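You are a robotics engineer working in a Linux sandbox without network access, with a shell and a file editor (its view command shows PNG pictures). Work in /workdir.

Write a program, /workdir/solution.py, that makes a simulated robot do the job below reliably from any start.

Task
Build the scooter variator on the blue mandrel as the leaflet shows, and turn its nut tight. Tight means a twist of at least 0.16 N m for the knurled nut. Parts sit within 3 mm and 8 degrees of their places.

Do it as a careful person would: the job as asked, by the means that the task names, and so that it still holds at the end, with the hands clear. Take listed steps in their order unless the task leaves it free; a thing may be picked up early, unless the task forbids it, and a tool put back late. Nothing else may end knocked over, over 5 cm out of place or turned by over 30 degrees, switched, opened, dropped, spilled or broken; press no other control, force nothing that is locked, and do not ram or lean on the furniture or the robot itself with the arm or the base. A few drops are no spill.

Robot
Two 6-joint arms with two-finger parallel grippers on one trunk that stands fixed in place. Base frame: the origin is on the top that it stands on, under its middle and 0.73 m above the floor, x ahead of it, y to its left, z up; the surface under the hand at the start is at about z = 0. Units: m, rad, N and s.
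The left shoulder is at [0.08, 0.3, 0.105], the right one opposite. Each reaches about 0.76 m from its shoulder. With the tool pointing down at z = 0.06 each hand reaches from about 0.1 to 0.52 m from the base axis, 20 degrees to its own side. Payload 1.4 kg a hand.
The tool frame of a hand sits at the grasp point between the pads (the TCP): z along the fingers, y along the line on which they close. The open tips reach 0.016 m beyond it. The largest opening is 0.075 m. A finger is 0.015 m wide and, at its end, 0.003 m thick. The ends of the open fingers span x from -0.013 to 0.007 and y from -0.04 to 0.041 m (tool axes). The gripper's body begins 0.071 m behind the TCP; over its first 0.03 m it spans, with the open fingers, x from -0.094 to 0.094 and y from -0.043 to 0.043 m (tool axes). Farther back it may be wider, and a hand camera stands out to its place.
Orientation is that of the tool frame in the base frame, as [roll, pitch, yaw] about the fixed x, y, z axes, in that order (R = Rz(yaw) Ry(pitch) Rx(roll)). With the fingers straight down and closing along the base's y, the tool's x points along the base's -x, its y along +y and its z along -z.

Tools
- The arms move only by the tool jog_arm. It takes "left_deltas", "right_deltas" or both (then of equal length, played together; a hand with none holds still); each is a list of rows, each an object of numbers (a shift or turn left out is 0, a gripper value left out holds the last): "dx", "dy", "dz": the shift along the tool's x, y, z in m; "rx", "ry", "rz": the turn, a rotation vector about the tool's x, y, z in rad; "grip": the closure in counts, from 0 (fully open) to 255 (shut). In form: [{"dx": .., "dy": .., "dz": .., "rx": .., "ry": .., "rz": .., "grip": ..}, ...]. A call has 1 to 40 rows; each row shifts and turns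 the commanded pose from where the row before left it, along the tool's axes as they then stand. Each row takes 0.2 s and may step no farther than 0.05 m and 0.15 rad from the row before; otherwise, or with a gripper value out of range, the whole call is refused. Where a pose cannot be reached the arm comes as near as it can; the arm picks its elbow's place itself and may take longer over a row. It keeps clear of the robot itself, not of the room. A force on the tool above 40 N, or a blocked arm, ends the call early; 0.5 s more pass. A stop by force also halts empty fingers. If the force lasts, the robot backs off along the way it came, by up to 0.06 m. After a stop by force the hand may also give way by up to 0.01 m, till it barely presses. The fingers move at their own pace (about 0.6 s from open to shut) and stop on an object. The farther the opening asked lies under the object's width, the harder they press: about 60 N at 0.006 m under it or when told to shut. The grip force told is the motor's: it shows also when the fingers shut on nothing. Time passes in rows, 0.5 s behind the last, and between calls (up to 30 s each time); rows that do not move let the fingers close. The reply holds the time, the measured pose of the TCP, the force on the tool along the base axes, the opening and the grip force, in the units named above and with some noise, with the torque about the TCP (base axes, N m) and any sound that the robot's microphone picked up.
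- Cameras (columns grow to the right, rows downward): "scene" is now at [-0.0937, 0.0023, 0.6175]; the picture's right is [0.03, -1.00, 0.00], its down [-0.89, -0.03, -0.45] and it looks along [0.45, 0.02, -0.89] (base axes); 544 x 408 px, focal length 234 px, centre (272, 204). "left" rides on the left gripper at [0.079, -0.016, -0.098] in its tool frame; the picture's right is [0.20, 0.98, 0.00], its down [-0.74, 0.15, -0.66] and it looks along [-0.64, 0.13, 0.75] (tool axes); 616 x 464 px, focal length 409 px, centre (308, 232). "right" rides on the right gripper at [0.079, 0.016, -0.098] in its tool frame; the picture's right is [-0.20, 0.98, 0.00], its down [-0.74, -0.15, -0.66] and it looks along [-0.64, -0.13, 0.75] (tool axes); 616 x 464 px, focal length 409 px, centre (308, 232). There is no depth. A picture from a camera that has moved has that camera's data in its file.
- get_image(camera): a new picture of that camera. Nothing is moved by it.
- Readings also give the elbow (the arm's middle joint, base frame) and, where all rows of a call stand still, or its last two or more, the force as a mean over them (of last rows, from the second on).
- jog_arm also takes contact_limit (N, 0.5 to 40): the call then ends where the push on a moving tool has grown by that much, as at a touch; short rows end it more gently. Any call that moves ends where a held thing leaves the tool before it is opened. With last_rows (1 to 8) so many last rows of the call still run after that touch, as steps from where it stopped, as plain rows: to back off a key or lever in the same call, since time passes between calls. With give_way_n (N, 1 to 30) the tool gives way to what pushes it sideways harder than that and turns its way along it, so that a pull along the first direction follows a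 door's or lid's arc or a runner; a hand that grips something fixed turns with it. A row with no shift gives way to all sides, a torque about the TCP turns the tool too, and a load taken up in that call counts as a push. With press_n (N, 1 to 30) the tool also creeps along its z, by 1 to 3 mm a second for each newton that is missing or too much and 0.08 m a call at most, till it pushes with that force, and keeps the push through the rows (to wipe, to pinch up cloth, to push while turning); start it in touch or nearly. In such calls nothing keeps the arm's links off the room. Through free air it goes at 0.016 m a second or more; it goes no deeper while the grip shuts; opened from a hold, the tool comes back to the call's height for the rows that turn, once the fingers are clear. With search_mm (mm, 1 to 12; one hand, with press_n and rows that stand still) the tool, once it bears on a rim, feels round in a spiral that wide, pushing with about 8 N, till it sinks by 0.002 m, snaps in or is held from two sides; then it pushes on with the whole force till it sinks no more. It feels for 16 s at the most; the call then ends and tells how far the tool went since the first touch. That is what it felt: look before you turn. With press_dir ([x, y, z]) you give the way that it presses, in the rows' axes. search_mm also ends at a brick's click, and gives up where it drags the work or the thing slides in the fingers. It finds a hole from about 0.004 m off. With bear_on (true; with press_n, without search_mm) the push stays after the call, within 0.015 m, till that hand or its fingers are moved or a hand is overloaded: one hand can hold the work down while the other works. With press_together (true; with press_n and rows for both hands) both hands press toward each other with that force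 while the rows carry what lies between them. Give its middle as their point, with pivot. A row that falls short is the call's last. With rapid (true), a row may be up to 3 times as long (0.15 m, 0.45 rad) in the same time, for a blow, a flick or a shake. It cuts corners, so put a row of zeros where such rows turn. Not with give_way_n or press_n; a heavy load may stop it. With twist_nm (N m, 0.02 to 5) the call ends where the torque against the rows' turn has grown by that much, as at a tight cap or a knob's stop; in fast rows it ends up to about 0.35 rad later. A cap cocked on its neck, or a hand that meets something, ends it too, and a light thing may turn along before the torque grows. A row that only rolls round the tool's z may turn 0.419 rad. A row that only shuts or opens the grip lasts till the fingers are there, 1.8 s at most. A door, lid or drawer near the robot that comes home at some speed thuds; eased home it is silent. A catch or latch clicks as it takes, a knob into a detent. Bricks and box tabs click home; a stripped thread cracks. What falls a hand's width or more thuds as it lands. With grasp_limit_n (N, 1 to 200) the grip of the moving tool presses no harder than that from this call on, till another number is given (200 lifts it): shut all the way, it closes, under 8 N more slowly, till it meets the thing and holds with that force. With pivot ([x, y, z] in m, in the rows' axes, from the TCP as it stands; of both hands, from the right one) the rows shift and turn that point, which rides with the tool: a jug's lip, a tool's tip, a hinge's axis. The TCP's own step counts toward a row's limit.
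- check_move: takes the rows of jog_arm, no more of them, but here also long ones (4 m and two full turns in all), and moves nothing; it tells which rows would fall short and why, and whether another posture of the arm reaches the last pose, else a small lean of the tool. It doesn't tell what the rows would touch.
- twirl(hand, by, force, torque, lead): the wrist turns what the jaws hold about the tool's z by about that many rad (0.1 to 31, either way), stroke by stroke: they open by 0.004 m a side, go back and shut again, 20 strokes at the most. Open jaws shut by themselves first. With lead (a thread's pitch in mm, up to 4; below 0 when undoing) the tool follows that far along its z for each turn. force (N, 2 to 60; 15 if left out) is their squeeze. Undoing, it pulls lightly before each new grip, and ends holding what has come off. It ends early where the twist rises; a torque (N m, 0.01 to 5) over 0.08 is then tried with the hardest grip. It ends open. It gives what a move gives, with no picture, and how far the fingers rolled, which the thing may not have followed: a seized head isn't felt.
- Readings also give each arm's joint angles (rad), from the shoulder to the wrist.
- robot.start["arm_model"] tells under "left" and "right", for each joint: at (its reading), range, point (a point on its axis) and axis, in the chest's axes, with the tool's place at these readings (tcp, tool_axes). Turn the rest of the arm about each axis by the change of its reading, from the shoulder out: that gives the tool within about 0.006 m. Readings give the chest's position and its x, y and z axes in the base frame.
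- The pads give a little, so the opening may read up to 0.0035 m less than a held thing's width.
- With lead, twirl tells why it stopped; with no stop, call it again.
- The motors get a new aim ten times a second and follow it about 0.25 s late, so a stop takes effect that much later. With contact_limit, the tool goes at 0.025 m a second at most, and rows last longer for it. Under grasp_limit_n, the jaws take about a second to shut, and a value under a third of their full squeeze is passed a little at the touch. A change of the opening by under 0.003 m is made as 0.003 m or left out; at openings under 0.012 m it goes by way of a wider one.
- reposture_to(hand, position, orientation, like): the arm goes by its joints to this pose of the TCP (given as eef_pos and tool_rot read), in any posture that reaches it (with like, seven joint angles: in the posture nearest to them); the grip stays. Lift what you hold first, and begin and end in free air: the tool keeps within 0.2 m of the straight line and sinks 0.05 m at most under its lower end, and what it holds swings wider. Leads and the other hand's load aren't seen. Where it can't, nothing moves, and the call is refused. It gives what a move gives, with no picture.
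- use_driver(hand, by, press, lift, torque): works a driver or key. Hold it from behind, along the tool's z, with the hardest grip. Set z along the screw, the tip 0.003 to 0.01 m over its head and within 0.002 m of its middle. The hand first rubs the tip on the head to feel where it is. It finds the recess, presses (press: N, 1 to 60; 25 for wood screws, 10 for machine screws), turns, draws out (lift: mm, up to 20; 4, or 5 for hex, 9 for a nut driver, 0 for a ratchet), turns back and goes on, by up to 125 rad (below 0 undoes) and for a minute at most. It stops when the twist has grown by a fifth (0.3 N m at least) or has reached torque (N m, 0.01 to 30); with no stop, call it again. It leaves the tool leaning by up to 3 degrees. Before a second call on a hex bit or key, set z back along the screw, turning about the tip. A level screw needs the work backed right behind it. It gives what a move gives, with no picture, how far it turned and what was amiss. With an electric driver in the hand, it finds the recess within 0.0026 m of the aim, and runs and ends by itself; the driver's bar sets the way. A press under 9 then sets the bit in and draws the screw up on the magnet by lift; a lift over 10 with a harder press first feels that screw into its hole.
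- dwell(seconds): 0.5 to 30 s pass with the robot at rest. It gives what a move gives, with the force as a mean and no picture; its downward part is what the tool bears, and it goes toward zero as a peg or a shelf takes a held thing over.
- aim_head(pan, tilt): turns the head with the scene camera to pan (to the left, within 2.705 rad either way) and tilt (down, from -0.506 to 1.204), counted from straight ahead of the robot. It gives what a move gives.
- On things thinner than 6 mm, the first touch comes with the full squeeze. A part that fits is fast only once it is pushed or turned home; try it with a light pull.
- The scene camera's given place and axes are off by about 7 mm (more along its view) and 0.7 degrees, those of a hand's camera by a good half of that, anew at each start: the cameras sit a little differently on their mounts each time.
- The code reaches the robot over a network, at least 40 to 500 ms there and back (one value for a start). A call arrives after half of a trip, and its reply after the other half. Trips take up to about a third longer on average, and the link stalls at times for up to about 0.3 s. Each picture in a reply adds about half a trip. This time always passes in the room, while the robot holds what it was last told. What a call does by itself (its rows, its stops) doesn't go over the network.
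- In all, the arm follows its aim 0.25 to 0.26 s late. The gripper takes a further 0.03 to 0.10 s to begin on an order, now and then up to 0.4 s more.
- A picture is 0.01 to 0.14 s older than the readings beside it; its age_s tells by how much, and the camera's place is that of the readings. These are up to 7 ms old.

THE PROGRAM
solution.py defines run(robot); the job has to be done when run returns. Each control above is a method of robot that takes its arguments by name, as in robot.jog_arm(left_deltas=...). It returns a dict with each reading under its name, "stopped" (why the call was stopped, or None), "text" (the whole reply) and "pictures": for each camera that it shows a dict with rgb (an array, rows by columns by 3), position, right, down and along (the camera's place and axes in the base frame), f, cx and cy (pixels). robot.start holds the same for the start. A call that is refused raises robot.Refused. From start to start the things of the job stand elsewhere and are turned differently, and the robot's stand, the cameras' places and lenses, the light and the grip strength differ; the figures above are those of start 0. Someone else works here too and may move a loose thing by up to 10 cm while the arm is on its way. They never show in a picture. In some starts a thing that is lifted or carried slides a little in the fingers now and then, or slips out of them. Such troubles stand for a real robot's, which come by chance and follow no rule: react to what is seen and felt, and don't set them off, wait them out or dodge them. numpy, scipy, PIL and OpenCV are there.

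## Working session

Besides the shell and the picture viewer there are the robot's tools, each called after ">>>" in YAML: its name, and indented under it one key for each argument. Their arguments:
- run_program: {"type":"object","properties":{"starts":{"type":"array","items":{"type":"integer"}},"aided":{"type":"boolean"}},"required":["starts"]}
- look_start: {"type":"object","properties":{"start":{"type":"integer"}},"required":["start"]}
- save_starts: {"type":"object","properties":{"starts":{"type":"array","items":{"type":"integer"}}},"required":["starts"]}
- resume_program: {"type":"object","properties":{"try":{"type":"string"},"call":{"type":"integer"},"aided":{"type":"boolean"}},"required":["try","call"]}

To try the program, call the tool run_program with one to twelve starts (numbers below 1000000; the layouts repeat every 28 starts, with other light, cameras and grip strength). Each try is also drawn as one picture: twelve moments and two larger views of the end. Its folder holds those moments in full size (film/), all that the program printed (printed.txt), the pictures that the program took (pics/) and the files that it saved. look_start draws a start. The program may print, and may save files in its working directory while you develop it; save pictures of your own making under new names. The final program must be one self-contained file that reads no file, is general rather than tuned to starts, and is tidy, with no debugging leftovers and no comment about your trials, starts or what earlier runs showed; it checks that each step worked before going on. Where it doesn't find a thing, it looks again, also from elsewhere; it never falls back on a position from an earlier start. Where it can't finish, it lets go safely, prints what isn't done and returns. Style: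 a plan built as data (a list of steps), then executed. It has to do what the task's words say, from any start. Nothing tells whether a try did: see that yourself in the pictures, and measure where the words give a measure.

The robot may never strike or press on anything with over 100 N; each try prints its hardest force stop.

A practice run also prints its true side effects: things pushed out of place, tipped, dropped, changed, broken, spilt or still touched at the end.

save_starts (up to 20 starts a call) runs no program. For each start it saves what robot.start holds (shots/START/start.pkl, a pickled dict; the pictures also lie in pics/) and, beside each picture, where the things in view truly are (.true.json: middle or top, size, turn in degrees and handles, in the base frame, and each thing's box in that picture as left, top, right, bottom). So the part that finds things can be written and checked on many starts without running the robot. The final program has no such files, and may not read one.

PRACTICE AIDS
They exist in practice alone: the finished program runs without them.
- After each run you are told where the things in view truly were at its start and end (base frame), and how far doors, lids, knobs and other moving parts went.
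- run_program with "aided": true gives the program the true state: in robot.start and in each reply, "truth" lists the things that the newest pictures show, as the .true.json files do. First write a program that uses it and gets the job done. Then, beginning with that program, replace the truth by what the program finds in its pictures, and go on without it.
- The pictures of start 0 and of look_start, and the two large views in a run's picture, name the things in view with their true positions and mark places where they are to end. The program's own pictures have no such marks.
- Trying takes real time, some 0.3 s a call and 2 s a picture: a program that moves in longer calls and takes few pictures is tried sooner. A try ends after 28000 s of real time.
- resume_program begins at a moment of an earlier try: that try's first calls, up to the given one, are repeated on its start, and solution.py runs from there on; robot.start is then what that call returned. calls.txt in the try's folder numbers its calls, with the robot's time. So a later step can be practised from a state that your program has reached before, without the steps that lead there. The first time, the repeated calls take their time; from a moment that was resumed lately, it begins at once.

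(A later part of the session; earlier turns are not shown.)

```bash
cd /workdir && cat src/c_kinds.py src/d_arm.py
```

```text
# ---------------------------------------------------------------- the parts

SHAFT_TOP = 0.13
SIDEWAYS, OVERTURNED = rot_x(90 * DEG), rot_x(180 * DEG)
Grip = namedtuple('Grip', 'tool width cost')


def grips(width, centre, closing, approach, pitches, depths, cost=0.0):
    """Grips across a width (mm) at a centre. They pitch about the closing line; the tips reach a depth past the centre."""
    axes = np.c_[np.cross(closing, approach), closing, approach]
    return [Grip(Pose(np.multiply(centre, MM), axes @ rot_y(-pitch * DEG)) @ Pose([0, 0, (depth - 15.5) * MM]),
                 width * MM, cost + 0.004 * abs(pitch - pitches[0]) + 0.06 * abs(depth - depths[0]))
            for pitch in pitches for depth in depths]


def from_above(width, height, depths, closing=(0, 1, 0), cost=0.0):
    return grips(width, (0, 0, height), closing, -UP, (20, 10, 0, 30, 40, 50, -10, -20, -30, -40), depths, cost)


def rim_grips(angle, side):
    """Grips on a pulley's rim from the side, askew by an angle, with one pad under two fins."""
    tools = [spin(11.25 * DEG) @ Pose([0.046, 0, 0.007], rot_z(angle * DEG) @ rot_y(-(90 + pitch) * DEG)
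                                      @ rot_z(side * 90 * DEG)) @ Pose([0.003, 0, -0.0075]) for pitch in (11, 15, 20)]
    return [Grip(tool, 0.015, 0.005 * abs(angle) + 0.4 * k) for k, tool in enumerate(tools)]


class Kind:
    """A sort of part.

    It looks the same when it is turned by its period about z, and also overturned if it is reversible.
    It is mostly found in one of its usual attitudes, but may fall into a rare one.
    """

    def __init__(self, name, shape, colour, grips=(), period=0, reversible=False, usual=(np.eye(3),), rare=(),
                 heights=(0,)):
        self.name, self.shape, self.colour, self.grips, self.period = name, shape.done(), colour, grips, period * DEG
        self.usual, self.rare, self.heights = usual, rare, np.multiply(heights, MM)
        self.likenesses = Pose.stack([self.centred(rot_z(angle * DEG) @ flip).shifted(shape.middle)
                                      for angle in np.arange(0, 360, period or 10)
                                      for flip in (np.eye(3), OVERTURNED)[:1 + reversible]])

    def centred(self, R):
        return Pose(-R @ self.shape.middle, R)

    def resting(self, R, xy=(0, 0), height=0.0):
        """The pose in which it lies with these axes on a level support."""
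        pose = self.centred(R)
        return pose.shifted([*xy, height - pose(self.shape.points)[:, 2].min()])

    def stances(self, attitudes, xy, heights):
        step = min(15 * DEG, 3 * MM / self.shape.radius)
        return [self.resting(rot_z(yaw) @ R, xy, height) for R in attitudes for height in heights for yaw in
                np.arange(0, self.period + 1e-6 if abs(R[2, 2]) > 0.5 else 2 * np.pi if self.period else np.pi, step)]


def tube(bore, radius, height, chamfer):
    return Shape(int(radius) + 2).turned((bore, 0, height), (radius - chamfer, 0, height),
                                         (radius, chamfer, height - chamfer))


MANDREL = Kind('mandrel', Shape(57).turned(
    (0, 0, 130), (5.9, 0, 130), (5.9, 0, 109.5), (7, 0, 109.5), (7, 0, 43), (15, 0, 43), (15, 0, 25), (53, 0, 25),
    (55, 0, 23)), 'blue')
FIXED_PULLEY = Kind(
    'fixed pulley', Shape(56).turned((7.3, 9, 21), (12, 9, 21), (54, 9.3, 11.7)).prism(box(22, 53, 1), 0, 9.3, 16), 'grey',
    [grip for angle in (0, 12, -12, 24, -24) for side in (1, -1) for grip in rim_grips(angle, side)],
    period=22.5, heights=(25,))
SHIM = Kind('shim', tube(7.4, 12, 4, 0.1), 'gold', from_above(24, 2, (4, 2.5, 1)), reversible=True, heights=(15, 0))
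BOSS = Kind('boss', tube(7.2, 12, 34, 0.8), 'grey', from_above(24, 23, (8,)), reversible=True, rare=(SIDEWAYS,))
SLIDING_PULLEY = Kind(
    'sliding pulley', Shape(56).turned((12.2, 0, 32), (16, 0.8, 32), (17, 1, 31), (17, 1, 12.5), (43, 6.6, 12.5),
                                       (43, 6.6, 30.7), (45.5, 7.2, 30.7), (45.5, 7.2, 12.3), (54, 9, 12.3))
    .prism([(16.2, 0), (40.6, -14.1), (43, 0), (40.6, 14.1)], 12.5, 22, 6)
    .prism(box(32, 42.5, 8.1), 12.5, np.array([12.6, 24, 24, 12.6]), 6, 30 * DEG)
    .prism(box(36, 44, 1.75), 12.5, 47, 3), 'grey',
    [grip for angle in range(0, 120, 10) for grip in from_above(34, 28, (3,), rot_z(angle * DEG)[:, 1])], period=120)
ROLLER = Kind('roller', Shape(12).turned((4, 0, 15), (10, 0, 15)), 'orange', reversible=True,
              usual=(SIDEWAYS, np.eye(3)), heights=(0, 8))
RAMP_PLATE = Kind('ramp plate', Shape(43).turned((7.1, 0, 18), (13, 0, 18)).prism(notched_disc(41.4, 29.5, 6.8), 5, 7.5)
                  .circle(13, 7.5), 'gold', period=120)
SLIDE = Kind('slide', Shape(13).prism(slotted(-6, 6, 9.25, -0.5, 2.1), 8, 17).prism(slotted(-6, 6, 5.8, -0.5, 2.1), 0, 8),
             'white', period=360, rare=(OVERTURNED, rot_y(90 * DEG), rot_y(-90 * DEG), SIDEWAYS, SIDEWAYS.T))
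SPACER = Kind('spacer', tube(7.5, 13, 10, 0.3), 'grey', from_above(26, 5.5, (4, 2)), reversible=True, rare=(SIDEWAYS,))
NUT = Kind('nut', tube(6, 16, 14, 0.8), 'grey', from_above(32, 8, (5, 3)), reversible=True, rare=(SIDEWAYS,))

PULLEY_REST = Kind('pulley rest', Shape(33).turned((0, 0, 44), (7, 0, 44), (7, 0, 25), (19, 0, 25), (19, 0, 8), (32, 0, 8)),
                   'wood')
SHIM_REST = Kind('shim rest', Shape(30).prism(box(-22, 22, 18), 0, 3).prism(box(-4.5, 4.5, 18), 3, 15), 'wood', period=180)
RACK = Kind('rack', Shape(82).prism(box(-72, 72, 36), 0, 8).prism(np.add(box(-72, 72, 2), (0, 10)), 8, 10, 2)
            .prism(np.add(box(-72, 72, 2), (0, 30)), 8, 10, 2), 'wood', period=180)

KIT = {MANDREL: 1, SLIDING_PULLEY: 1, FIXED_PULLEY: 1, RAMP_PLATE: 1, ROLLER: 6, SHIM: 1, NUT: 1, SPACER: 1, BOSS: 1,
       SLIDE: 3}


class Part:
    def __init__(self, kind, pose):
        self.kind, self.pose, self.fitted, self.score = kind, pose, False, 0.0

    @property
    def middle(self):
        return self.pose(self.kind.shape.middle)

    def support(self):
        """The height of the usual support that it lies on."""
        lowest = self.pose(self.kind.shape.points)[:, 2].min()
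        return self.kind.heights[abs(self.kind.heights - lowest).argmin()]
# ---------------------------------------------------------------- the arms

JOINTS_LOW = np.array([-2.583, -1.536, 0.035, -1.536, 0.25, -2.059])
JOINTS_HIGH = np.array([3.019, 2.059, 3.054, 1.536, 2.89, 2.059])
UPPER_ARM, FOREARM, FOREARM_BEND, WRIST_LINK = 0.264, np.hypot(0.245, 0.06), np.arctan2(0.06, 0.245), 0.074
WRIST_TO_TCP = np.array([0.044, 0.0, 0.1663])
JOINT_PLAY = np.array([0.007, 0.017, 0.018, 0.021, 0.019, 0.014])
SAG = np.array([[0, 5, 0, 0, 0, 0], [0, 2.8, 3.2, 0, 0, 0], [0, 1.4, 1.7, 4.5, 0, 0]]) * 1e-3
WIDEST = 0.075

FINGER_TIP = Hull(block((-7, 6.5), (0, 2.2), (15.5,)), block((-21, 6.5), (0, 4.2), (0,)))
FINGER = Hull(block((-21, 6.5), (0, 4.2), (0,)), block((-70, 6.5), (1, 23), (-52,)),
              block((-90, 6.5), (2, 25), (-71, -62)))
HAND = [Hull(block((-94, 8), (-46, 46), (-100, -71))), Hull(drum(35, (-200, -100), -44, 8)),
        Hull(block((-15, 102), (-32, 32), (-125, -92)))]


def sag(q):
    """How far the joints give under the arm's weight."""
    return np.sin(np.cumsum(q[..., 1:4], -1) - [0, FOREARM_BEND, 0]) @ SAG


class Arm:
    """One arm: its kinematics, corrected by the calibration, and moves that make up for the joints' friction."""

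    def __init__(self, robot, name):
        self.robot, self.name = robot, name
        self.side = 1 if name == 'left' else -1
        self.base = np.array([0.06, 0.3 * self.side, 0.0])
        self.offsets, self.shift = np.zeros(6), np.zeros(3)
        self.lag = np.array([-JOINT_PLAY, JOINT_PLAY])
        self.read(robot.start)
        self.command, self.first_joints = self.q, self.q
        self.given_mount = self.mount = self.nominal(self.q).inv() @ camera_pose(robot.start['pictures'][name])
        self.bench_tint = None
        self.held = self.in_hand = None

    def links(self, q):
        """The places of the shoulder, the elbow, the forearm's end and the wrist."""
        angles = np.array([q[1], q[1] + q[2] - FOREARM_BEND, q[1] + q[2] + q[3]])
        lengths = np.array([UPPER_ARM, FOREARM, WRIST_LINK])
        r, z = np.cumsum([0.02, *lengths * np.sin(angles)]), np.cumsum([0.105, *lengths * np.cos(angles)])
        return self.base + np.c_[r * np.cos(q[0]), -self.side * r * np.sin(q[0]), z]

    def nominal(self, q):
        R = (rot_z(-self.side * q[0]) @ rot_y(q[1] + q[2] + q[3] - np.pi) @ rot_x(self.side * (q[4] - np.pi / 2))
             @ rot_z(self.side * q[5]) @ DOWN)
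        return Pose(self.links(q)[-1] + R @ WRIST_TO_TCP, R)

    def nominal_joints(self, pose):
        """The joint angles for a pose or an array of poses; NaN where the arm is too short."""
        wrist = pose.p - pose.R @ WRIST_TO_TCP - self.base
        heading = bearing(wrist)
        c, s, axes = np.cos(heading)[..., None], np.sin(heading)[..., None], pose.R @ DOWN
        ahead, aside = c * axes[..., 0, :] + s * axes[..., 1, :], c * axes[..., 1, :] - s * axes[..., 0, :]
        pitch = np.arctan2(ahead[..., 2], axes[..., 2, 2]) + np.pi
        r = norm(wrist[..., :2]) - 0.02 - WRIST_LINK * np.sin(pitch)
        z = wrist[..., 2] - 0.105 - WRIST_LINK * np.cos(pitch)
        cosine = (r * r + z * z - UPPER_ARM ** 2 - FOREARM ** 2) / (2 * UPPER_ARM * FOREARM)
        bend = np.arccos(np.where(abs(cosine) < 0.97, cosine, np.nan))
        shoulder = np.arctan2(r, z) - np.arctan2(FOREARM * np.sin(bend), UPPER_ARM + FOREARM * np.cos(bend))
        elbow = bend + FOREARM_BEND
        return np.stack([-self.side * heading, shoulder, elbow, pitch - shoulder - elbow,
                         np.pi / 2 - self.side * np.arcsin(np.clip(aside[..., 2], -1, 1)),
                         self.side * np.arctan2(aside[..., 0], aside[..., 1])], -1)

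    def pose(self, q=None):
        """Where the tool truly is at these readings."""
        q = self.q if q is None else q
        return self.nominal(q + self.offsets + sag(q)).shifted(self.shift)

    def joints(self, pose):
        q = self.nominal_joints(pose.shifted(-self.shift)) - self.offsets
        return q - sag(q)

    @staticmethod
    def leeway(q):
        """How far the joints are from their limits, less their play; negative where they cannot go."""
        return np.nan_to_num((np.minimum(q - JOINTS_LOW, JOINTS_HIGH - q) - JOINT_PLAY).min(-1), nan=-1.0)

    def read(self, reply):
        self.reading = Pose(reply[self.name + '_eef_pos'],
                            Rotation.from_euler('xyz', reply[self.name + '_tool_rot']).as_matrix())
        self.q, self.gap = self.nominal_joints(self.reading), reply[self.name + '_finger_gap']

    def rows(self, commands):
        """Rows of jog_arm that lead through these joint commands, and the command at the end of each."""
        rows, ends, last = [], [], self.command
        for command in commands:
            for count in itertools.count(1):
                between = np.linspace(last, command, count + 1)
                steps = [self.nominal(a).inv() @ self.nominal(b) - Pose() for a, b in zip(between, between[1:])]
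                if all(norm(step[:3]) < 0.048 and norm(step[3:]) < 0.145 for step in steps):
                    break
            rows += [dict(zip(('dx', 'dy', 'dz', 'rx', 'ry', 'rz'), step.tolist())) for step in steps]
            ends += list(between[1:])
            last = command
        return rows, ends

    def send(self, commands, **options):
        rows, ends = self.rows(commands)
        for first in range(0, len(rows), 40):
            reply = self.robot.jog_arm(**{self.name + '_deltas': rows[first:first + 40]}, **options)
            self.read(reply)
            self.command = ends[first:first + 40][-1]
            if reply['stopped'] or 'out of reach' in reply['text']:
                self.regain_command(reply)
                raise Trouble(f"the {self.name} arm stopped: {reply['stopped'] or 'out of reach'}")
        return reply

    def regain_command(self, reply):
        """After a call that ended early, makes the commanded pose a known one again."""
        self.command = self.q
        if 'commanded pose is now' not in reply['text']:
            try:
                self.read(self.robot.reposture_to(hand=self.name, position=self.reading.p.tolist(),
                                                  orientation=reply[self.name + '_tool_rot']))
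            except self.robot.Refused:
                pass

    def commands(self, path):
        """Commands that lead each joint by its lag, in the way that it has to go, and these ways."""
        commands, command, ways, last = [], self.command, np.zeros(6), self.q
        for q in path:
            moving = abs(q - last) > 0.0006
            ways, last = np.where(moving, np.sign(q - last), ways), np.where(moving, q, last)
            command = np.where(moving, q + self.lag[(ways > 0).astype(int), range(6)], command)
            commands.append(np.clip(command, JOINTS_LOW + 0.004, JOINTS_HIGH - 0.004))
        return commands, ways

    def follow(self, path, learn=0.0, rest=2, **options):
        """Moves through these joint readings; a short move through free air may teach the lags."""
        commands, ways = self.commands(path)
        reply = self.send(commands + commands[-1:] * rest, **options)
        rising = (ways > 0).astype(int)
        surprise = learn * abs(ways) * np.clip(self.command - self.q - self.lag[rising, range(6)], -0.015, 0.015)
        self.lag += np.where([ways < 0, ways > 0], surprise, 0.5 * surprise)
        return reply

    def line(self, goal, step):
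        """The joint readings along a straight way to the goal."""
        here = self.pose()
        twist = goal - here
        count = int(max(norm(twist[:3]) / step, norm(twist[3:]) / 0.08)) + 1
        path = self.joints(Pose.stack([here.nudged(twist * k / count) for k in range(1, count + 1)]))
        if self.leeway(path).min() < -0.03:
            raise Trouble(f'the {self.name} arm cannot reach')
        return list(path)

    def go_straight(self, goal, step=10 * MM, **options):
        return self.follow(self.line(goal, step), **options)

    def settle(self, goal, within=(1.2 * MM, 1.2 * MM), point=(0, 0, 0), tries=6):
        """Lands the joints that are off, again and again, till a point of the tool reads as at the goal.

        The joints stick and slip, so each backs off and comes anew, the way that it goes on a descent.
        The tolerances are those along the arm and across it.
        """
        q = self.joints(goal)
        if self.leeway(q) < -0.03:
            raise Trouble(f'the {self.name} arm cannot reach')
        descent = np.nan_to_num(q - self.joints(goal.raised(6 * MM)))
        ways = np.where(abs(descent) > 1e-3, np.sign(descent), 1)
        for attempt in range(tries):
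            error = (goal(point) - self.pose()(point)) @ rot_z(-self.side * q[0])
            askew = abs(q - self.q) > 0.012
            along, across = abs(error[0]) > within[0] or abs(error[2]) > 1.5 * MM, abs(error[1]) > within[1]
            off = askew | np.array([across, along, along, along, across, across])
            if not off.any():
                break
            back = np.where(off, q - ways * np.maximum(abs(descent), 0.01), self.q)
            self.follow([back, back, np.where(off, q, self.q)], 0.7 if attempt == 0 else 0.35)

    def grip(self, gap, **options):
        counts = int(np.clip(round(255 * (1 - gap / WIDEST)), 0, 255))
        self.read(self.robot.jog_arm(**{self.name + '_deltas': [{'grip': counts}]}, **options))

    def look(self):
        picture = self.robot.get_image(camera=self.name)['pictures'][self.name]
        return View(picture, self)

    def clearance(self, q, gap, obstacles, load=None):
        """The room, up to 30 mm, between the obstacle points or the bench and the arm with its load (hull, in hand)."""
        tool = self.pose(q)
        near = (obstacles - tool.p) @ tool.R
        near = near[(near[:, 2] < (0.14 if load else 0.046)) & (abs(near[:, :2]) < 0.135).all(1)]
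        beside = near[(abs(near[:, 1]) < gap / 2 + 0.055) & (near[:, 0] < 0.037) & (near[:, 2] < 0.046)]
        beside[:, 1] = abs(beside[:, 1]) - gap / 2
        behind = near[near[:, 2] < -0.04]
        rooms = [30 * MM]
        for hull, points, allowance, reach in ([(FINGER_TIP, beside, 0, gap / 2), (FINGER, beside, 0.7 * MM, gap / 2)]
                                               + [(hull, behind, 4 * MM, 0) for hull in HAND]):
            lowest = tool.p[2] + min((hull.corners * [1, side, 1] + [0, side * reach, 0]).dot(tool.R[2]).min()
                                     for side in (1, -1))
            rooms.append(min(hull.distance(points), lowest) - allowance)
        if load:
            hull, in_hand = load
            rooms += [hull.distance(in_hand.inv()(near)), (tool @ in_hand)(hull.corners)[:, 2].min()]
        links = self.links(q + self.offsets)[1:] + self.shift
        high = obstacles[obstacles[:, 2] > links[:, 2].min() - 0.07]
        for a, b in zip(links, links[1:]):
            share = np.clip((high - a) @ (b - a) / norm(b - a) ** 2, 0, 1)
            rooms.append(min(norm(high - a - share[:, None] * (b - a)).min(initial=1.0), b[2]) - 0.04)
        return min(rooms)

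    def load(self):
        return self.held and (self.held.kind.shape.hull, self.in_hand)

    def sweep(self, a, b, step):
        """Joint readings from a to b, no more than about a step apart at any point of the hand."""
        poses = [self.pose(q) for q in np.linspace(a, b, 5)]
        length = sum(max(norm((y - x)[:3]), 0.27 * norm((y - x)[3:])) for x, y in zip(poses, poses[1:]))
        return list(np.linspace(a, b, int(length / step) + 2)[1:])

    def detours(self, a, b):
        """Lists of joint readings to pass on the way from a to b, the plainest first."""
        def lifted(q, by):
            return np.clip(q - by * np.array([0, 1, -0.25, 0, 0, 0]), JOINTS_LOW + 0.1, JOINTS_HIGH - 0.1)

        yield []
        for by in (0.15, 0.3, 0.5, 0.8):
            yield from ([lifted((a + b) / 2, 1.5 * by)], [lifted(a, by)], [lifted(b, by)],
                        [lifted(a, by), lifted(b, by)])
        chance = np.random.default_rng(0)
        for _ in range(150):
            yield [lifted(q + chance.normal(0, 0.25, 6), chance.uniform(0, 0.9)) for q in (a, b)]

    def travel(self, goal, obstacles, room=18 * MM):
        """Goes to these joint readings on a way that keeps clear of the obstacles."""
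        ends = [(self.pose(q), self.clearance(q, self.gap, obstacles, self.load())) for q in (self.q, goal)]

        def is_clear(q):
            here = self.pose(q)
            need = min(room, *(has - 1.5 * MM + 0.12 * norm(here.p - end.p) for end, has in ends))
            return self.clearance(q, self.gap, obstacles, self.load()) >= need

        for vias in self.detours(self.q, goal):
            legs = list(zip([self.q] + vias, vias + [goal]))
            if all(is_clear(q) for a, b in legs for q in self.sweep(a, b, 15 * MM)):
                path = [q for a, b in legs for q in self.sweep(a, b, 34 * MM) + [b]]
                path[-2] = 0.8 * path[-1] + 0.2 * (path[-3] if len(path) > 2 else self.q)
                rows = self.rows(self.commands(path)[0])[0]
                if 'every row' in self.robot.check_move(**{self.name + '_deltas': rows[:40]})['text']:
                    return self.follow(path, rest=3)
        raise Trouble(f'the {self.name} arm finds no free way')

    def posture(self, heading, radius, height, lean):
        """The joint readings for a tool that leans outward at this place."""
        return self.joints(Pose(self.base + rot_z(heading) @ [radius, 0, height], rot_z(heading) @ rot_y(-lean) @ DOWN))

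    def rise(self):
        """Lifts the hand straight up from where it starts."""
        out = self.pose().p - self.base
        self.go_straight(self.pose(self.posture(bearing(out), norm(out[:2]), 0.24, 35 * DEG)), 20 * MM)

    def park(self, obstacles):
        self.travel(self.posture(self.side * 50 * DEG, 0.27, 0.3, 40 * DEG), obstacles)

    def viewpoint(self, target, distance, heading, tilt, roll):
        """The joint readings at which the camera sees the target past the fingers, along a ray tilted from plumb."""
        ray = unit(self.mount.R @ [0, -0.27, 1])
        across = unit(np.cross(ray, [1, 0, 0]))
        in_tool = np.c_[np.cross(across, ray), across, ray]
        ahead = bearing(target - self.base)
        in_room = rot_z(ahead + heading) @ rot_y(-tilt) @ rot_z(roll - heading) @ DOWN
        R = in_room @ in_tool.T
        return self.joints(Pose(target - distance * in_room[:, 2] - R @ self.mount.p, R))
```

```bash
cd /workdir && cat src/e_view.py src/f_calib.py src/g_fit.py src/h_bench.py
```

```text
# ---------------------------------------------------------------- pictures

FAINT_EDGE = 0.03 ** 2


def camera_pose(picture):
    axes = np.c_[picture['right'], picture['down'], picture['along']]
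    return Pose(picture['position'], Rotation.from_matrix(axes).as_matrix())


def fade(x, none, full):
    return np.clip((x - none) / (full - none), 0, 1)


def tint(rgb):
    """Red over green, green over blue, and the brightness; all as logarithms."""
    return cv2.transform(cv2.log(np.float32(rgb) + 6), np.array([[1, -1, 0], [0, 1, -1], [1 / 3] * 3]))


COLOURS = dict(
    bench=lambda red, yellow, light: (fade(abs(red - 0.25 * yellow), 0.11, 0.06) * fade(abs(yellow - 0.08), 0.26, 0.17)
                                      * fade(abs(light + 0.15), 0.95, 0.75)),
    grey=lambda red, yellow, light: fade(red, -0.08, -0.16) * fade(abs(yellow + 0.19), 0.26, 0.16),
    white=lambda red, yellow, light: fade(red, -0.05, -0.12) * fade(abs(yellow + 0.1), 0.25, 0.15) * fade(light, 0, 0.4),
    gold=lambda red, yellow, light: fade(yellow - 1.3 * red, 0.2, 0.33) * fade(red, 0.3, 0.2),
    wood=lambda red, yellow, light: fade(abs(red - 0.25 * yellow), 0.11, 0.06) * fade(light + 2 * yellow, 0.2, 0.45),
    orange=lambda red, yellow, light: fade(red, 0.18, 0.35),
    blue=lambda red, yellow, light: fade(yellow + red, -0.65, -0.9))


class View:
    """A picture with the true pose of its camera; a hand's picture also knows the arm's readings."""

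    def __init__(self, picture, arm=None):
        self.rgb, self.f = np.asarray(picture['rgb'], np.uint8), picture['f']
        self.centre = np.array([picture['cx'], picture['cy']]) - 0.5
        self.size = np.array(self.rgb.shape[1::-1])
        self.camera, self.arm = camera_pose(picture), arm
        self.bench_tint = arm and arm.bench_tint
        if arm:
            self.q, self.gap = arm.nominal_joints(self.camera @ arm.given_mount.inv()), arm.gap
            self.place(arm.pose(self.q))

    def place(self, tool):
        self.tool, self.camera = tool, tool @ self.arm.mount

    def project(self, points):
        local = (points - self.camera.p) @ self.camera.R
        return self.f * local[..., :2] / np.maximum(local[..., 2:], 0.01) + self.centre

    def rays(self, pixels):
        """Unit rays through these pixels, in the camera's axes."""
        return unit(np.c_[(pixels - self.centre) / self.f, np.ones(len(pixels))])

    def fingers(self):
        """The hulls of the fingers with their poses; one finger is the mirror image of the other."""
        return [(hull, self.tool @ Pose([0, side * self.gap / 2, 0], np.diag([1, side, 1])))
                for side in (1, -1) for hull in (FINGER_TIP, FINGER)] if self.arm else []

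    def shows(self, points, margin=0.7 * MM):
        """Tells which points lie in the picture and are not behind the fingers."""
        pixels = self.project(points)
        seen = (pixels > 3).all(1) & (pixels < self.size * [1, 0.82 if self.arm else 1] - 4).all(1)
        for hull, pose in self.fingers():
            seen &= ~hull.hides(pose.inv()(points), pose.inv()(self.camera.p), margin)
        return seen

    def clear_pixels(self):
        """A mask of the pixels that show nothing of the hand."""
        mask = np.ones(self.rgb.shape[:2], np.uint8)
        for hull, pose in self.fingers():
            cv2.fillConvexPoly(mask, cv2.convexHull(self.project(pose(hull.corners)).astype(np.int32)), 0)
            mask[int(0.84 * self.size[1]):] = 0
        return cv2.erode(mask, np.ones((21, 21)))

    def colours(self, *names):
        """How much each pixel has these colours, which are judged against the bench's."""
        channels = [channel - bench for channel, bench in zip(cv2.split(tint(cv2.blur(self.rgb, (3, 3)))), self.bench_tint)]
        return [COLOURS[name](*channels) for name in names]

    def tint_at(self, points):
        column, row = self.project(points[self.shows(points)]).round().astype(int).T
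        return tint(self.rgb)[row, column]

    def from_above(self, image, grid, height):
        """The image as it falls on a level grid at this height."""
        to_camera = self.camera.R.T @ np.c_[[0, grid.cell, 0], [grid.cell, 0, 0], [*grid.corner, height] - self.camera.p]
        to_pixels = np.array([[self.f, 0, self.centre[0]], [0, self.f, self.centre[1]], [0, 0, 1]]) @ to_camera
        warped = cv2.warpPerspective(image, to_pixels, grid.shape[::-1], flags=cv2.INTER_LINEAR | cv2.WARP_INVERSE_MAP)
        rows, columns = np.ogrid[:grid.shape[0], :grid.shape[1]]
        return warped * (to_camera[2, 0] * columns + to_camera[2, 2] > -to_camera[2, 1] * rows)


class Grid:
    """Level cells over a stretch of the bench."""

    def __init__(self, corner, size, cell):
        self.corner, self.cell, self.shape = np.array(corner), cell, tuple(int(s / cell) for s in size)
        self.xy = self.corner + cell * np.dstack(np.indices(self.shape))


class Edges:
    """The strength and the direction of the edges in a piece of a picture."""

    def __init__(self, view, points, margin):
        pixels = view.project(points)
        self.corner = np.clip(pixels.min(0) - margin, 0, view.size - 8).astype(int)
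        far = np.clip(pixels.max(0) + margin, self.corner + 8, view.size).astype(int)
        piece = cv2.GaussianBlur(np.float32(view.rgb[self.corner[1]:far[1], self.corner[0]:far[0]]), (0, 0), 0.6)
        light = 8 * (cv2.GaussianBlur(piece.mean(-1), (0, 0), 3) + 40)
        x, y = cv2.Sobel(piece, -1, 1, 0), cv2.Sobel(piece, -1, 0, 1)
        tensor = np.dstack([(x * x - y * y).sum(-1), 2 * (x * y).sum(-1), (x * x + y * y).sum(-1)])
        self.tensor = tensor / light[..., None] ** 2

    def sample(self, image, pixels, normals):
        """The part of the image's edges that runs across the normals, and its last channel."""
        x, y = normals.T[..., None]
        values = cv2.remap(image, np.float32(pixels - self.corner), None, cv2.INTER_LINEAR)
        return values[..., 0] * (x * x - y * y) + values[..., 1] * 2 * x * y, values[..., 2]

    def softened(self, blur):
        return cv2.GaussianBlur(self.tensor / (self.tensor[..., 2:] + 2 * FAINT_EDGE), (0, 0), blur)

    def nearest(self, pixels, normals, reach):
        """How far along its normal each pixel is from a fitting edge, and how good that edge is."""
        steps = np.arange(-reach - 0.5, reach + 0.6, 0.5)
        across, total = self.sample(self.tensor, pixels[:, None] + steps[:, None] * normals[:, None], normals)
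        strength = np.sqrt(np.maximum(across + total, 0))
        before, here, after = (strength[:, :-2], strength[:, 1:-1], strength[:, 2:])
        quality = (here > before) * (here >= after) * np.maximum(across / (total + FAINT_EDGE), 0)[:, 1:-1] ** 2
        quality = quality * np.exp(-(1.2 * steps[1:-1] / reach) ** 2)
        rows, best = np.arange(len(pixels)), quality.argmax(1)
        around = np.clip(best[:, None] + np.arange(-1, 4), 0, len(steps) - 1)
        peak = strength[rows[:, None], around]
        peak = np.maximum(peak - 0.6 * peak[:, 2:3], 0) + 1e-9
        return (peak * steps[around]).sum(1) / peak.sum(1), quality[rows, best]
# ---------------------------------------------------------------- calibration

def features(view):
    grey = cv2.GaussianBlur(cv2.cvtColor(view.rgb, cv2.COLOR_RGB2GRAY), (0, 0), 0.9)
    keys, marks = cv2.SIFT_create(900, contrastThreshold=0.01).detectAndCompute(
        cv2.createCLAHE(3, (4, 4)).apply(grey), view.clear_pixels())
    if len(keys) < 2:
        return None
    rays = view.rays(np.array([key.pt for key in keys]) - 0.25)
    return rays, np.sqrt(marks / marks.sum(1, keepdims=True)), np.array([key.size for key in keys])


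def matched_features(views):
    """Rows of: the two views' numbers, the ray in each of them, the feature's size, and its height if it is known."""
    found = [(number, seen) for number, seen in enumerate(map(features, views)) if seen]
    rows = []
    for (i, (rays_i, marks_i, size_i)), (j, (rays_j, marks_j, size_j)) in itertools.combinations(found, 2):
        likeness = marks_i @ marks_j.T
        best = likeness.argmax(1)
        second, first = np.partition(likeness, -2, axis=1)[:, -2:].T
        a = np.flatnonzero((likeness.argmax(0)[best] == np.arange(len(best))) & (1 - first < 0.6 * (1 - second)))
        b = best[a]
        rows.append(np.c_[0 * a + i, 0 * a + j, rays_i[a], rays_j[b], np.maximum(size_i[a], size_j[b]), np.nan * a])
    return np.concatenate(rows)


def ray_miss(origin_a, ray_a, origin_b, ray_b, height):
    """The angles by which two rays miss each other and a known height, and whether they meet in front of the cameras."""
    normal, between = np.cross(ray_a, ray_b), origin_b - origin_a
    spread = norm(normal) + 1e-9
    far_a, far_b = ((np.cross(between, ray) * normal).sum(1) / spread ** 2 for ray in (ray_b, ray_a))
    sound = (np.minimum(far_a, far_b) > 0.08) & (np.maximum(far_a, far_b) < 1.3) & (spread > 0.08)
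    above = (origin_a[:, 2] + far_a * ray_a[:, 2] + origin_b[:, 2] + far_b * ray_b[:, 2]) / 2 - height
    misses = np.c_[(between * normal).sum(1) / spread, np.nan_to_num(above) * spread]
    return misses / (np.hypot(far_a, far_b)[:, None] + 1e-9), sound[:, None]


def calibrate(arms, views, matches):
    """Finds the joint offsets and camera mounts under which the rays to common features meet.

    The unknowns are, for each arm, six offsets, the mount's twist and a shift, and for each view the joints' backlash.
    """
    pair, size, height = matches[:, :2].astype(int), matches[:, 8:9], matches[:, 9]
    spread = np.r_[np.tile([4, 6, 6, 60, 40, 40, 4, 4, 4, 7, 7, 7, 2, 2, 2], len(arms)),
                   np.tile([3, 1.5, 1.5, 2.5, 3, 4], len(views))] * 1e-3
    values = np.zeros(len(spread))
    owns = [np.r_[15 * arms.index(view.arm) + np.arange(15), 15 * len(arms) + 6 * k + np.arange(6)]
            for k, view in enumerate(views)]

    def camera(view, own):
        arm = view.arm
        arm.offsets, arm.mount = own[:6], arm.given_mount.nudged(own[6:12])
        arm.shift = own[12:15] + arm.nominal(arm.first_joints).p - arm.nominal(arm.first_joints + own[:6]).p
        view.place(arm.pose(view.q + own[15:]))
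        return view.camera

    for turn in range(22):
        if turn % 7 == 0:
            by_unknown = np.zeros((6 * len(views), len(values)))
            for k, (view, own) in enumerate(zip(views, owns)):
                now = camera(view, values[own])
                by_unknown[6 * k:6 * k + 6, own] = np.transpose(
                    [camera(view, values[own] + 1e-5 * step) - now for step in np.eye(21)]) / 1e-5
        cameras = Pose.stack([camera(view, values[own]) for view, own in zip(views, owns)])
        lines = [part for end, rays in ((0, matches[:, 2:5]), (1, matches[:, 5:8]))
                 for part in (cameras.p[pair[:, end]], np.einsum('nij,nj->ni', cameras.R[pair[:, end]], rays))]
        miss, sound = ray_miss(*lines, height)
        by_camera = []
        for k, step in itertools.product(range(4), 1e-6 * np.eye(3)):
            moved = lines[k] + (np.cross(step, lines[k]) if k % 2 else step)
            by_camera.append((ray_miss(*lines[:k], moved, *lines[k + 1:], height)[0] - miss) / 1e-6)
        scale = max(0.0008, 0.05 * 0.7 ** turn) * np.maximum(1, size / 5)
        weight = sound / (1 + (miss / scale / 1.5) ** 2) / scale / 2
        columns = np.repeat(6 * pair[:, :, None] + np.arange(6), 2, axis=0).ravel()
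        slopes = coo_matrix(((np.dstack(by_camera) * weight[..., None]).ravel(),
                             (np.repeat(np.arange(miss.size), 12), columns)), (miss.size, 6 * len(views))).tocsr()
        values -= np.linalg.solve(by_unknown.T @ (slopes.T @ slopes).toarray() @ by_unknown + np.diag(spread ** -2),
                                  by_unknown.T @ (slopes.T @ (miss * weight).ravel()) + values / spread ** 2)
    for view, own in zip(views, owns):
        camera(view, values[own])
    return int((sound & (abs(miss) < 2 * scale)).all(1).sum())
# ---------------------------------------------------------------- fitting shapes to pictures

def freedom(shift, turn, axes=np.eye(3)):
    """How far a pose may be off along (mm) and about (degrees) these axes, as the columns of a matrix of twists."""
    return np.kron(np.eye(2), axes) * np.r_[np.multiply(shift, MM), np.multiply(turn, DEG)]


def nudge_about(pose, twist, pivot):
    return pose.shifted(-pivot).nudged(twist).shifted(pivot)


def visible_edges(shape, pose, view, screens, margin=0.7 * MM):
    """The shape's edge points and tangents, in its own frame, that the view shows past the screens (shape, pose)."""
    points, tangents = shape.outline(pose.inv()(view.camera.p))
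    seen = view.shows(pose(points), margin)
    for screen, place in screens:
        seen[seen] = ~screen.hides(place.inv()(pose(points[seen])), place.inv()(view.camera.p))
    seen &= norm(np.cross(tangents, unit(points - pose.inv()(view.camera.p)))) > 0.2
    return points[seen], tangents[seen]


def in_picture(view, pose, points, tangents):
    pixels = view.project(pose(points))
    return pixels, unit((view.project(pose(points + 1e-4 * tangents)) - pixels)[:, ::-1] * [1e3, -1e3])


def screens_before(shape, pose, view, screens):
    """Those of the screens that may hide something of the shape."""
    middle, size = pose(shape.middle), shape.radius + shape.height / 2
    return [(screen, place) for screen, place in screens
            if screen.hull.hides(place.inv()([middle]), place.inv()(view.camera.p), size)[0]]


def search(shape, poses, views, reach, screens=(), axes=np.eye(3)[:2]):
    """Shifts each pose along two axes, within reach, to where its edges fit best; gives (score, pose), best first."""
    step = max(reach / 9, 0.6 * MM)
    shifts = np.mgrid[-reach:reach + step / 2:step, -reach:reach + step / 2:step].reshape(2, -1).T @ axes
    sums, counts = np.zeros((len(poses), len(shifts))), np.zeros(len(poses))
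    middle = poses[0](shape.middle)
    for view in views:
        moves = view.project(middle + shifts) - view.project(middle)
        edges = Edges(view, np.concatenate([pose(shape.hull.corners) for pose in poses]), abs(moves).max() + 6)
        field = edges.softened(max(0.5, 0.45 * step * view.f / norm(middle - view.camera.p)))
        near = screens_before(shape, poses[0], view, screens)
        for k, pose in enumerate(poses):
            points, tangents = visible_edges(shape, pose, view, near, min(reach / 2, 2 * MM))
            every = len(points) // 200 + 1
            if len(points):
                pixels, normals = in_picture(view, pose, points[::every], tangents[::every])
                sums[k] += every * edges.sample(field, pixels[:, None] + moves, normals)[0].sum(0)
                counts[k] += len(points)
    scores = sums / (counts + 0.3 * counts.max() + 1)[:, None]
    return sorted(((row.max(), pose.shifted(shifts[row.argmax()])) for row, pose in zip(scores, poses)),
                  key=lambda found: -found[0])


Fit = namedtuple('Fit', 'pose score count')


def fit(shape, pose, views, free, screens=(), reaches=(4, 3, 2, 2, 1.5, 1.5), guess=None):
    """Moves the pose, as far as it is free, till the shape's edges lie on those in the pictures.

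    With several views, each may also be a little off by itself. The guess, if given, is the middle of the freedom.
    """
    pivot, guess = (guess or pose)(shape.middle), guess or pose
    values = np.zeros(6 + 2 * len(views))
    values[:6] = np.linalg.lstsq(free, pose.shifted(-pivot) @ Pose(guess.inv()(pivot)) - Pose(R=guess.R), 1e-6)[0]
    edges = [Edges(view, pose(shape.hull.corners), 20) for view in views]
    near = [screens_before(shape, pose, view, screens) for view in views]
    slack = 1.2 * (len(views) > 1)
    for turn, reach in enumerate(reaches):
        if turn % 3 == 0:
            seen = [visible_edges(shape, pose, view, screens) for view, screens in zip(views, near)]
        matrix, vector, qualities = np.eye(len(values)), -values, []
        for k, (view, (points, tangents)) in enumerate(zip(views, seen)):
            if len(points):
                own = np.r_[:6, 6 + 2 * k, 7 + 2 * k]
                pixels, normals = in_picture(view, pose, points, tangents)
                miss, quality = edges[k].nearest(pixels + slack * values[own[6:]], normals, reach)
                local = (pose(points) - view.camera.p) @ view.camera.R
                pull = np.c_[normals, -(normals * local[:, :2]).sum(1) / local[:, 2]] * view.f / local[:, 2:]
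                pull = pull @ view.camera.R.T
                slopes = np.c_[np.c_[pull, np.cross(pose(points) - pose(shape.middle), pull)] @ free, slack * normals]
                weighted = slopes.T * quality / (1 + (2 * miss / reach) ** 2)
                matrix[np.ix_(own, own)] += weighted @ slopes
                vector[own] += weighted @ miss
                qualities.append(quality)
        values = values + np.linalg.solve(matrix, vector)
        pose = nudge_about(guess, free @ values[:6], pivot)
    qualities = np.concatenate([[], *qualities])
    return Fit(pose, qualities.sum() / (len(qualities) + 10), len(qualities))
# ---------------------------------------------------------------- the bench

def column(foot, top, radius):
    return np.array([[x + centre[0], y + centre[1], centre[2]]
                     for centre in np.linspace(foot, top, int(norm(np.subtract(top, foot)) / 0.012) + 2)
                     for x, y in ring(radius, int(radius / 0.002))])


ROBOT_BODY = np.concatenate([column((0.007, 0, 0.004), (0.007, 0, 0.012), 0.056), column((0.007, 0, 0), (-0.16, 0, 0.6), 0.032),
                   *(column((0.06, y, 0), (0.06, y, 0.14), 0.05) for y in (0.3, -0.3)),
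                   *(column((0.06, y - 0.07, 0.004), (0.06, y + 0.07, 0.004), 0.04) for y in (0.3, -0.3))])
LYING = freedom((8, 8, 1), (0, 0, 15))
PLAIN = 0.38


def ring_mean(image, inner, outer):
    distance = norm(np.dstack(np.indices((2 * int(outer) + 1,) * 2)) - int(outer))
    kernel = np.float32((distance >= inner) & (distance <= outer))
    return cv2.filter2D(image, -1, kernel / kernel.sum())


def colour_spots(kind, views, grid):
    """Places where a patch of the kind's size and colour has bare bench round it, the plainest first."""
    height = kind.heights[0] + min(0.8 * kind.shape.height, 25 * MM)
    sums = np.zeros((3, *grid.shape), np.float32)
    for view in views:
        weight = (1 + ((grid.xy - view.camera.p[:2]) ** 2).sum(-1) / (view.camera.p[2] - height) ** 2) ** -3
        clear = np.float32(view.clear_pixels())
        for total, image in zip(sums, (*view.colours(kind.colour, 'bench'), 1)):
            total += weight * view.from_above(clear * image, grid, height)
    (colour, bare), radius = sums[:2] / (sums[2] + 0.02), kind.shape.radius / grid.cell
    around = 1.2 * radius + 2, 1.2 * radius + 7
    strength = (ring_mean(colour, 0, radius) - 0.5 * ring_mean(colour, *around)) * ring_mean(bare, *around)
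    peaks = (strength > 0.06) & (strength == ndimage.maximum_filter(strength, int(1.2 * radius)))
    return grid.xy[peaks][np.argsort(-strength[peaks])]


def best_views(views, shape, pose, count):
    """The steepest and nearest of the views that show the shape."""
    worth = [view.shows(pose(shape.hull.corners)).mean() ** 2 * (view.camera.p - pose.p)[2]
             / norm(view.camera.p - pose.p) ** 2 for view in views]
    return [views[k] for k in np.argsort(worth)[::-1][:count] if worth[k] > 0.3 * max(worth)]


def colour_share(kind, pose, views):
    """How much of what is seen of the part's upper half has the kind's colour."""
    skin = kind.shape.skin[::len(kind.shape.skin) // 300 + 1]
    skin = skin[pose(skin)[:, 2] > pose.p[2] + 0.4 * min(kind.shape.height, 25 * MM) * pose.R[2, 2]]
    tints = [view.tint_at(pose(skin[~kind.shape.hides(skin, pose.inv()(view.camera.p))])) - view.bench_tint
             for view in views]
    return COLOURS[kind.colour](*np.concatenate(tints).T).sum() / (sum(map(len, tints)) + 5)


class Group:
    """Several shapes that are fitted as one."""

    def __init__(self, members):
        self.members = members
        self.hull = Hull(*(pose(shape.hull.corners) / MM for shape, pose in members))
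        self.radius, self.height = norm(self.hull.corners[:, :2]).max(), self.hull.corners[:, 2].max()
        self.middle = 0.8 * self.height * UP

    def outline(self, eye):
        edges = []
        for shape, pose in self.members:
            points, tangents = shape.outline(pose.inv()(eye))
            seen = np.ones(len(points), bool)
            for other, place in self.members:
                if place is not pose:
                    seen[seen] = ~other.hides(place.inv()(pose(points[seen])), place.inv()(eye))
            edges.append((pose(points[seen]), tangents[seen] @ pose.R.T))
        return map(np.concatenate, zip(*edges))


class Bench:
    """What is known of the bench: the parts and their rests, and points on whatever else stands there."""

    def __init__(self):
        self.parts, self.clutter = [], ROBOT_BODY

    def all(self, kind, fitted=None):
        return [part for part in self.parts if part.kind is kind and fitted in (None, part.fitted)]

    def screens(self, *without):
        return [(part.kind.shape, part.pose) for part in self.parts if part not in without]

    def obstacles(self, *without):
        return np.concatenate([self.clutter] + [pose(shape.skin) for shape, pose in self.screens(*without)])

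    def examine(self, kind, xy, views, attitudes, reach, ignored=None):
        """Fits a part of this kind near the place; the score tells how well its edges and its colour agree."""
        stances = kind.stances(attitudes, xy, kind.heights)
        views, screens = best_views(views, kind.shape, stances[0], 5), self.screens(ignored)
        if not views:
            return Fit(stances[0], 0.0, 0)
        rough = search(kind.shape, stances, views[:3], reach, screens)
        fits = [fit(kind.shape, pose, views, LYING, screens) for _, pose in rough[:3]]
        best = max(fits, key=lambda found: found.score)
        return best._replace(score=best.score * fade(colour_share(kind, best.pose, views), -0.1, 0.35))

    def is_vacant(self, kind, pose, ignored=None):
        return all(norm((pose(kind.shape.middle) - part.middle)[:2]) > 0.7 * (kind.shape.radius + part.kind.shape.radius)
                   for part in self.parts if part is not ignored and part.kind in KIT and kind in KIT)

    def find(self, kind, views, grid, count, attitudes, ignored=None):
        """Fits of the kind on the grid, apart from the parts that are known; the search ends at so many plain ones."""
        spots = [xy for xy in colour_spots(kind, views, grid)
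                 if self.is_vacant(kind, kind.resting(attitudes[0], xy), ignored)]
        fits = []
        for xy in spots[:count + 11]:
            fits.append(self.examine(kind, xy, views, attitudes, 4 * MM + kind.shape.radius / 3.5, ignored))
            if len({tuple((found.pose.p / 0.02).round()) for found in fits if found.score > PLAIN}) >= count:
                break
        return [found for found in fits if self.is_vacant(kind, found.pose, ignored)]

    def missing(self):
        return {kind: count - len(self.all(kind)) for kind, count in KIT.items() if count > len(self.all(kind))}

    def take_stock(self, views, grid, rare=False):
        """Adds the missing parts that the views show, the large ones first; gives the places that remain doubtful."""
        doubtful = []
        for large in (True, False):
            fits = [(found, kind) for kind, count in self.missing().items() if (kind.shape.radius > 0.03) == large
                    for found in self.find(kind, views, grid, count, kind.usual + kind.rare * rare)]
            for found, kind in sorted(fits, key=lambda pair: -pair[0].score):
                note('stock', kind.name, found.pose.p * 1e3, round(found.score, 2), kind in self.missing() and self.is_vacant(kind, found.pose)) if found.score > .25 else 0  #DEV
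                if kind in self.missing() and self.is_vacant(kind, found.pose):
                    if found.score > PLAIN:
                        self.parts.append(Part(kind, found.pose))
                    else:
                        doubtful.append(found.pose.p)
        return doubtful

    def matched_parts(self, views):
        """Matches for the calibration: the rays to the parts' middles, whose heights are known."""
        rows = []
        for part in self.parts:
            shape, screens, rays = part.kind.shape, self.screens(part), []
            pose = part.kind.resting(part.pose.R, part.middle[:2], part.support())
            for view in best_views(views, shape, pose, 9):
                start = search(shape, [pose], [view], 8 * MM, screens)[0][1]
                found = fit(shape, start, [view], freedom((8, 8, 0), (0, 0, 5)), screens)
                if found.score > 0.45 and view.shows(pose(shape.points)).mean() > 0.7:
                    rays.append((views.index(view), unit(view.camera.inv()(found.pose(shape.middle)))))
            rows += [[i, j, *a, *b, 3, pose(shape.middle)[2]] for (i, a), (j, b) in itertools.combinations(rays, 2)]
        return np.reshape(rows, (-1, 10))

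    def refit(self, views):
        for part in self.parts:
            found = self.examine(part.kind, part.middle[:2], views, part.kind.usual, 5 * MM, part)
            part.pose = found.pose if found.score > PLAIN else part.pose

    def add_rests(self, views, grid):
        racks = [found for found in self.find(RACK, views, grid, 1, RACK.usual) if found.score > 0.3]
        self.parts += [Part(RACK, found.pose) for found in racks[-1:]]
        for kind, rest in ((FIXED_PULLEY, PULLEY_REST), (SHIM, SHIM_REST)):
            for part in self.all(kind):
                if part.support() > 0:
                    stances = rest.stances(rest.usual, part.middle[:2], [0])
                    seen = best_views(views, rest.shape, stances[0], 4)
                    start = search(rest.shape, stances, seen, 0.6 * MM, self.screens())[0][1]
                    self.parts.append(Part(rest, fit(rest.shape, start, seen, freedom((0.3, 0.3, 0), (0, 0, 8)),
                                                     self.screens()).pose))

    def map_clutter(self, views, grid):
        """Finds what else stands there: it is the space through which no view shows the bare bench or a known part."""
        levels = np.arange(5 * MM, 0.3, 7 * MM)
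        free, ground = np.zeros((len(levels), *grid.shape), bool), np.zeros(grid.shape, np.uint8)
        for view in views:
            bare = np.uint8(view.colours('bench')[0] > 0.4)
            ground |= view.from_above(cv2.erode(bare, np.ones((15, 15))) * view.clear_pixels(), grid, 0.0) > 0
            for shape, pose in self.screens():
                corners = pose(shape.points + 4 * MM * unit(shape.points - shape.middle))
                if view.camera.inv()(corners)[:, 2].min() > 0.05:
                    cv2.fillConvexPoly(bare, cv2.convexHull(view.project(corners).astype(np.int32)), 1)
            bare = cv2.morphologyEx(bare, cv2.MORPH_CLOSE, np.ones((5, 5))) * view.clear_pixels()
            _, labels, sizes, _ = cv2.connectedComponentsWithStats(bare)
            bare = bare * np.float32(sizes[labels, -1] > 6000)
            for level, height in zip(free, levels):
                level |= view.from_above(bare, grid, height) * (height < view.camera.p[2] - 0.03) > 0.9
        to_bare = ndimage.distance_transform_edt(~free[0]) * grid.cell
        ground = cv2.erode(cv2.fillConvexPoly(ground, cv2.convexHull(cv2.findNonZero(ground)), 1), np.ones((7, 7)))
        solid = np.cumprod(~free, 0) & (levels[:, None, None] < 0.07 + 2.7 * to_bare)
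        solid &= (ground | (grid.xy[..., 0] > 0.48)) & (grid.xy[..., 0] > 0.11)
        level, i, j = np.nonzero(solid & ~ndimage.binary_erosion(solid, border_value=1))
        self.clutter = np.r_[ROBOT_BODY, np.c_[grid.xy[i, j], levels[level] + 3 * MM]]
```

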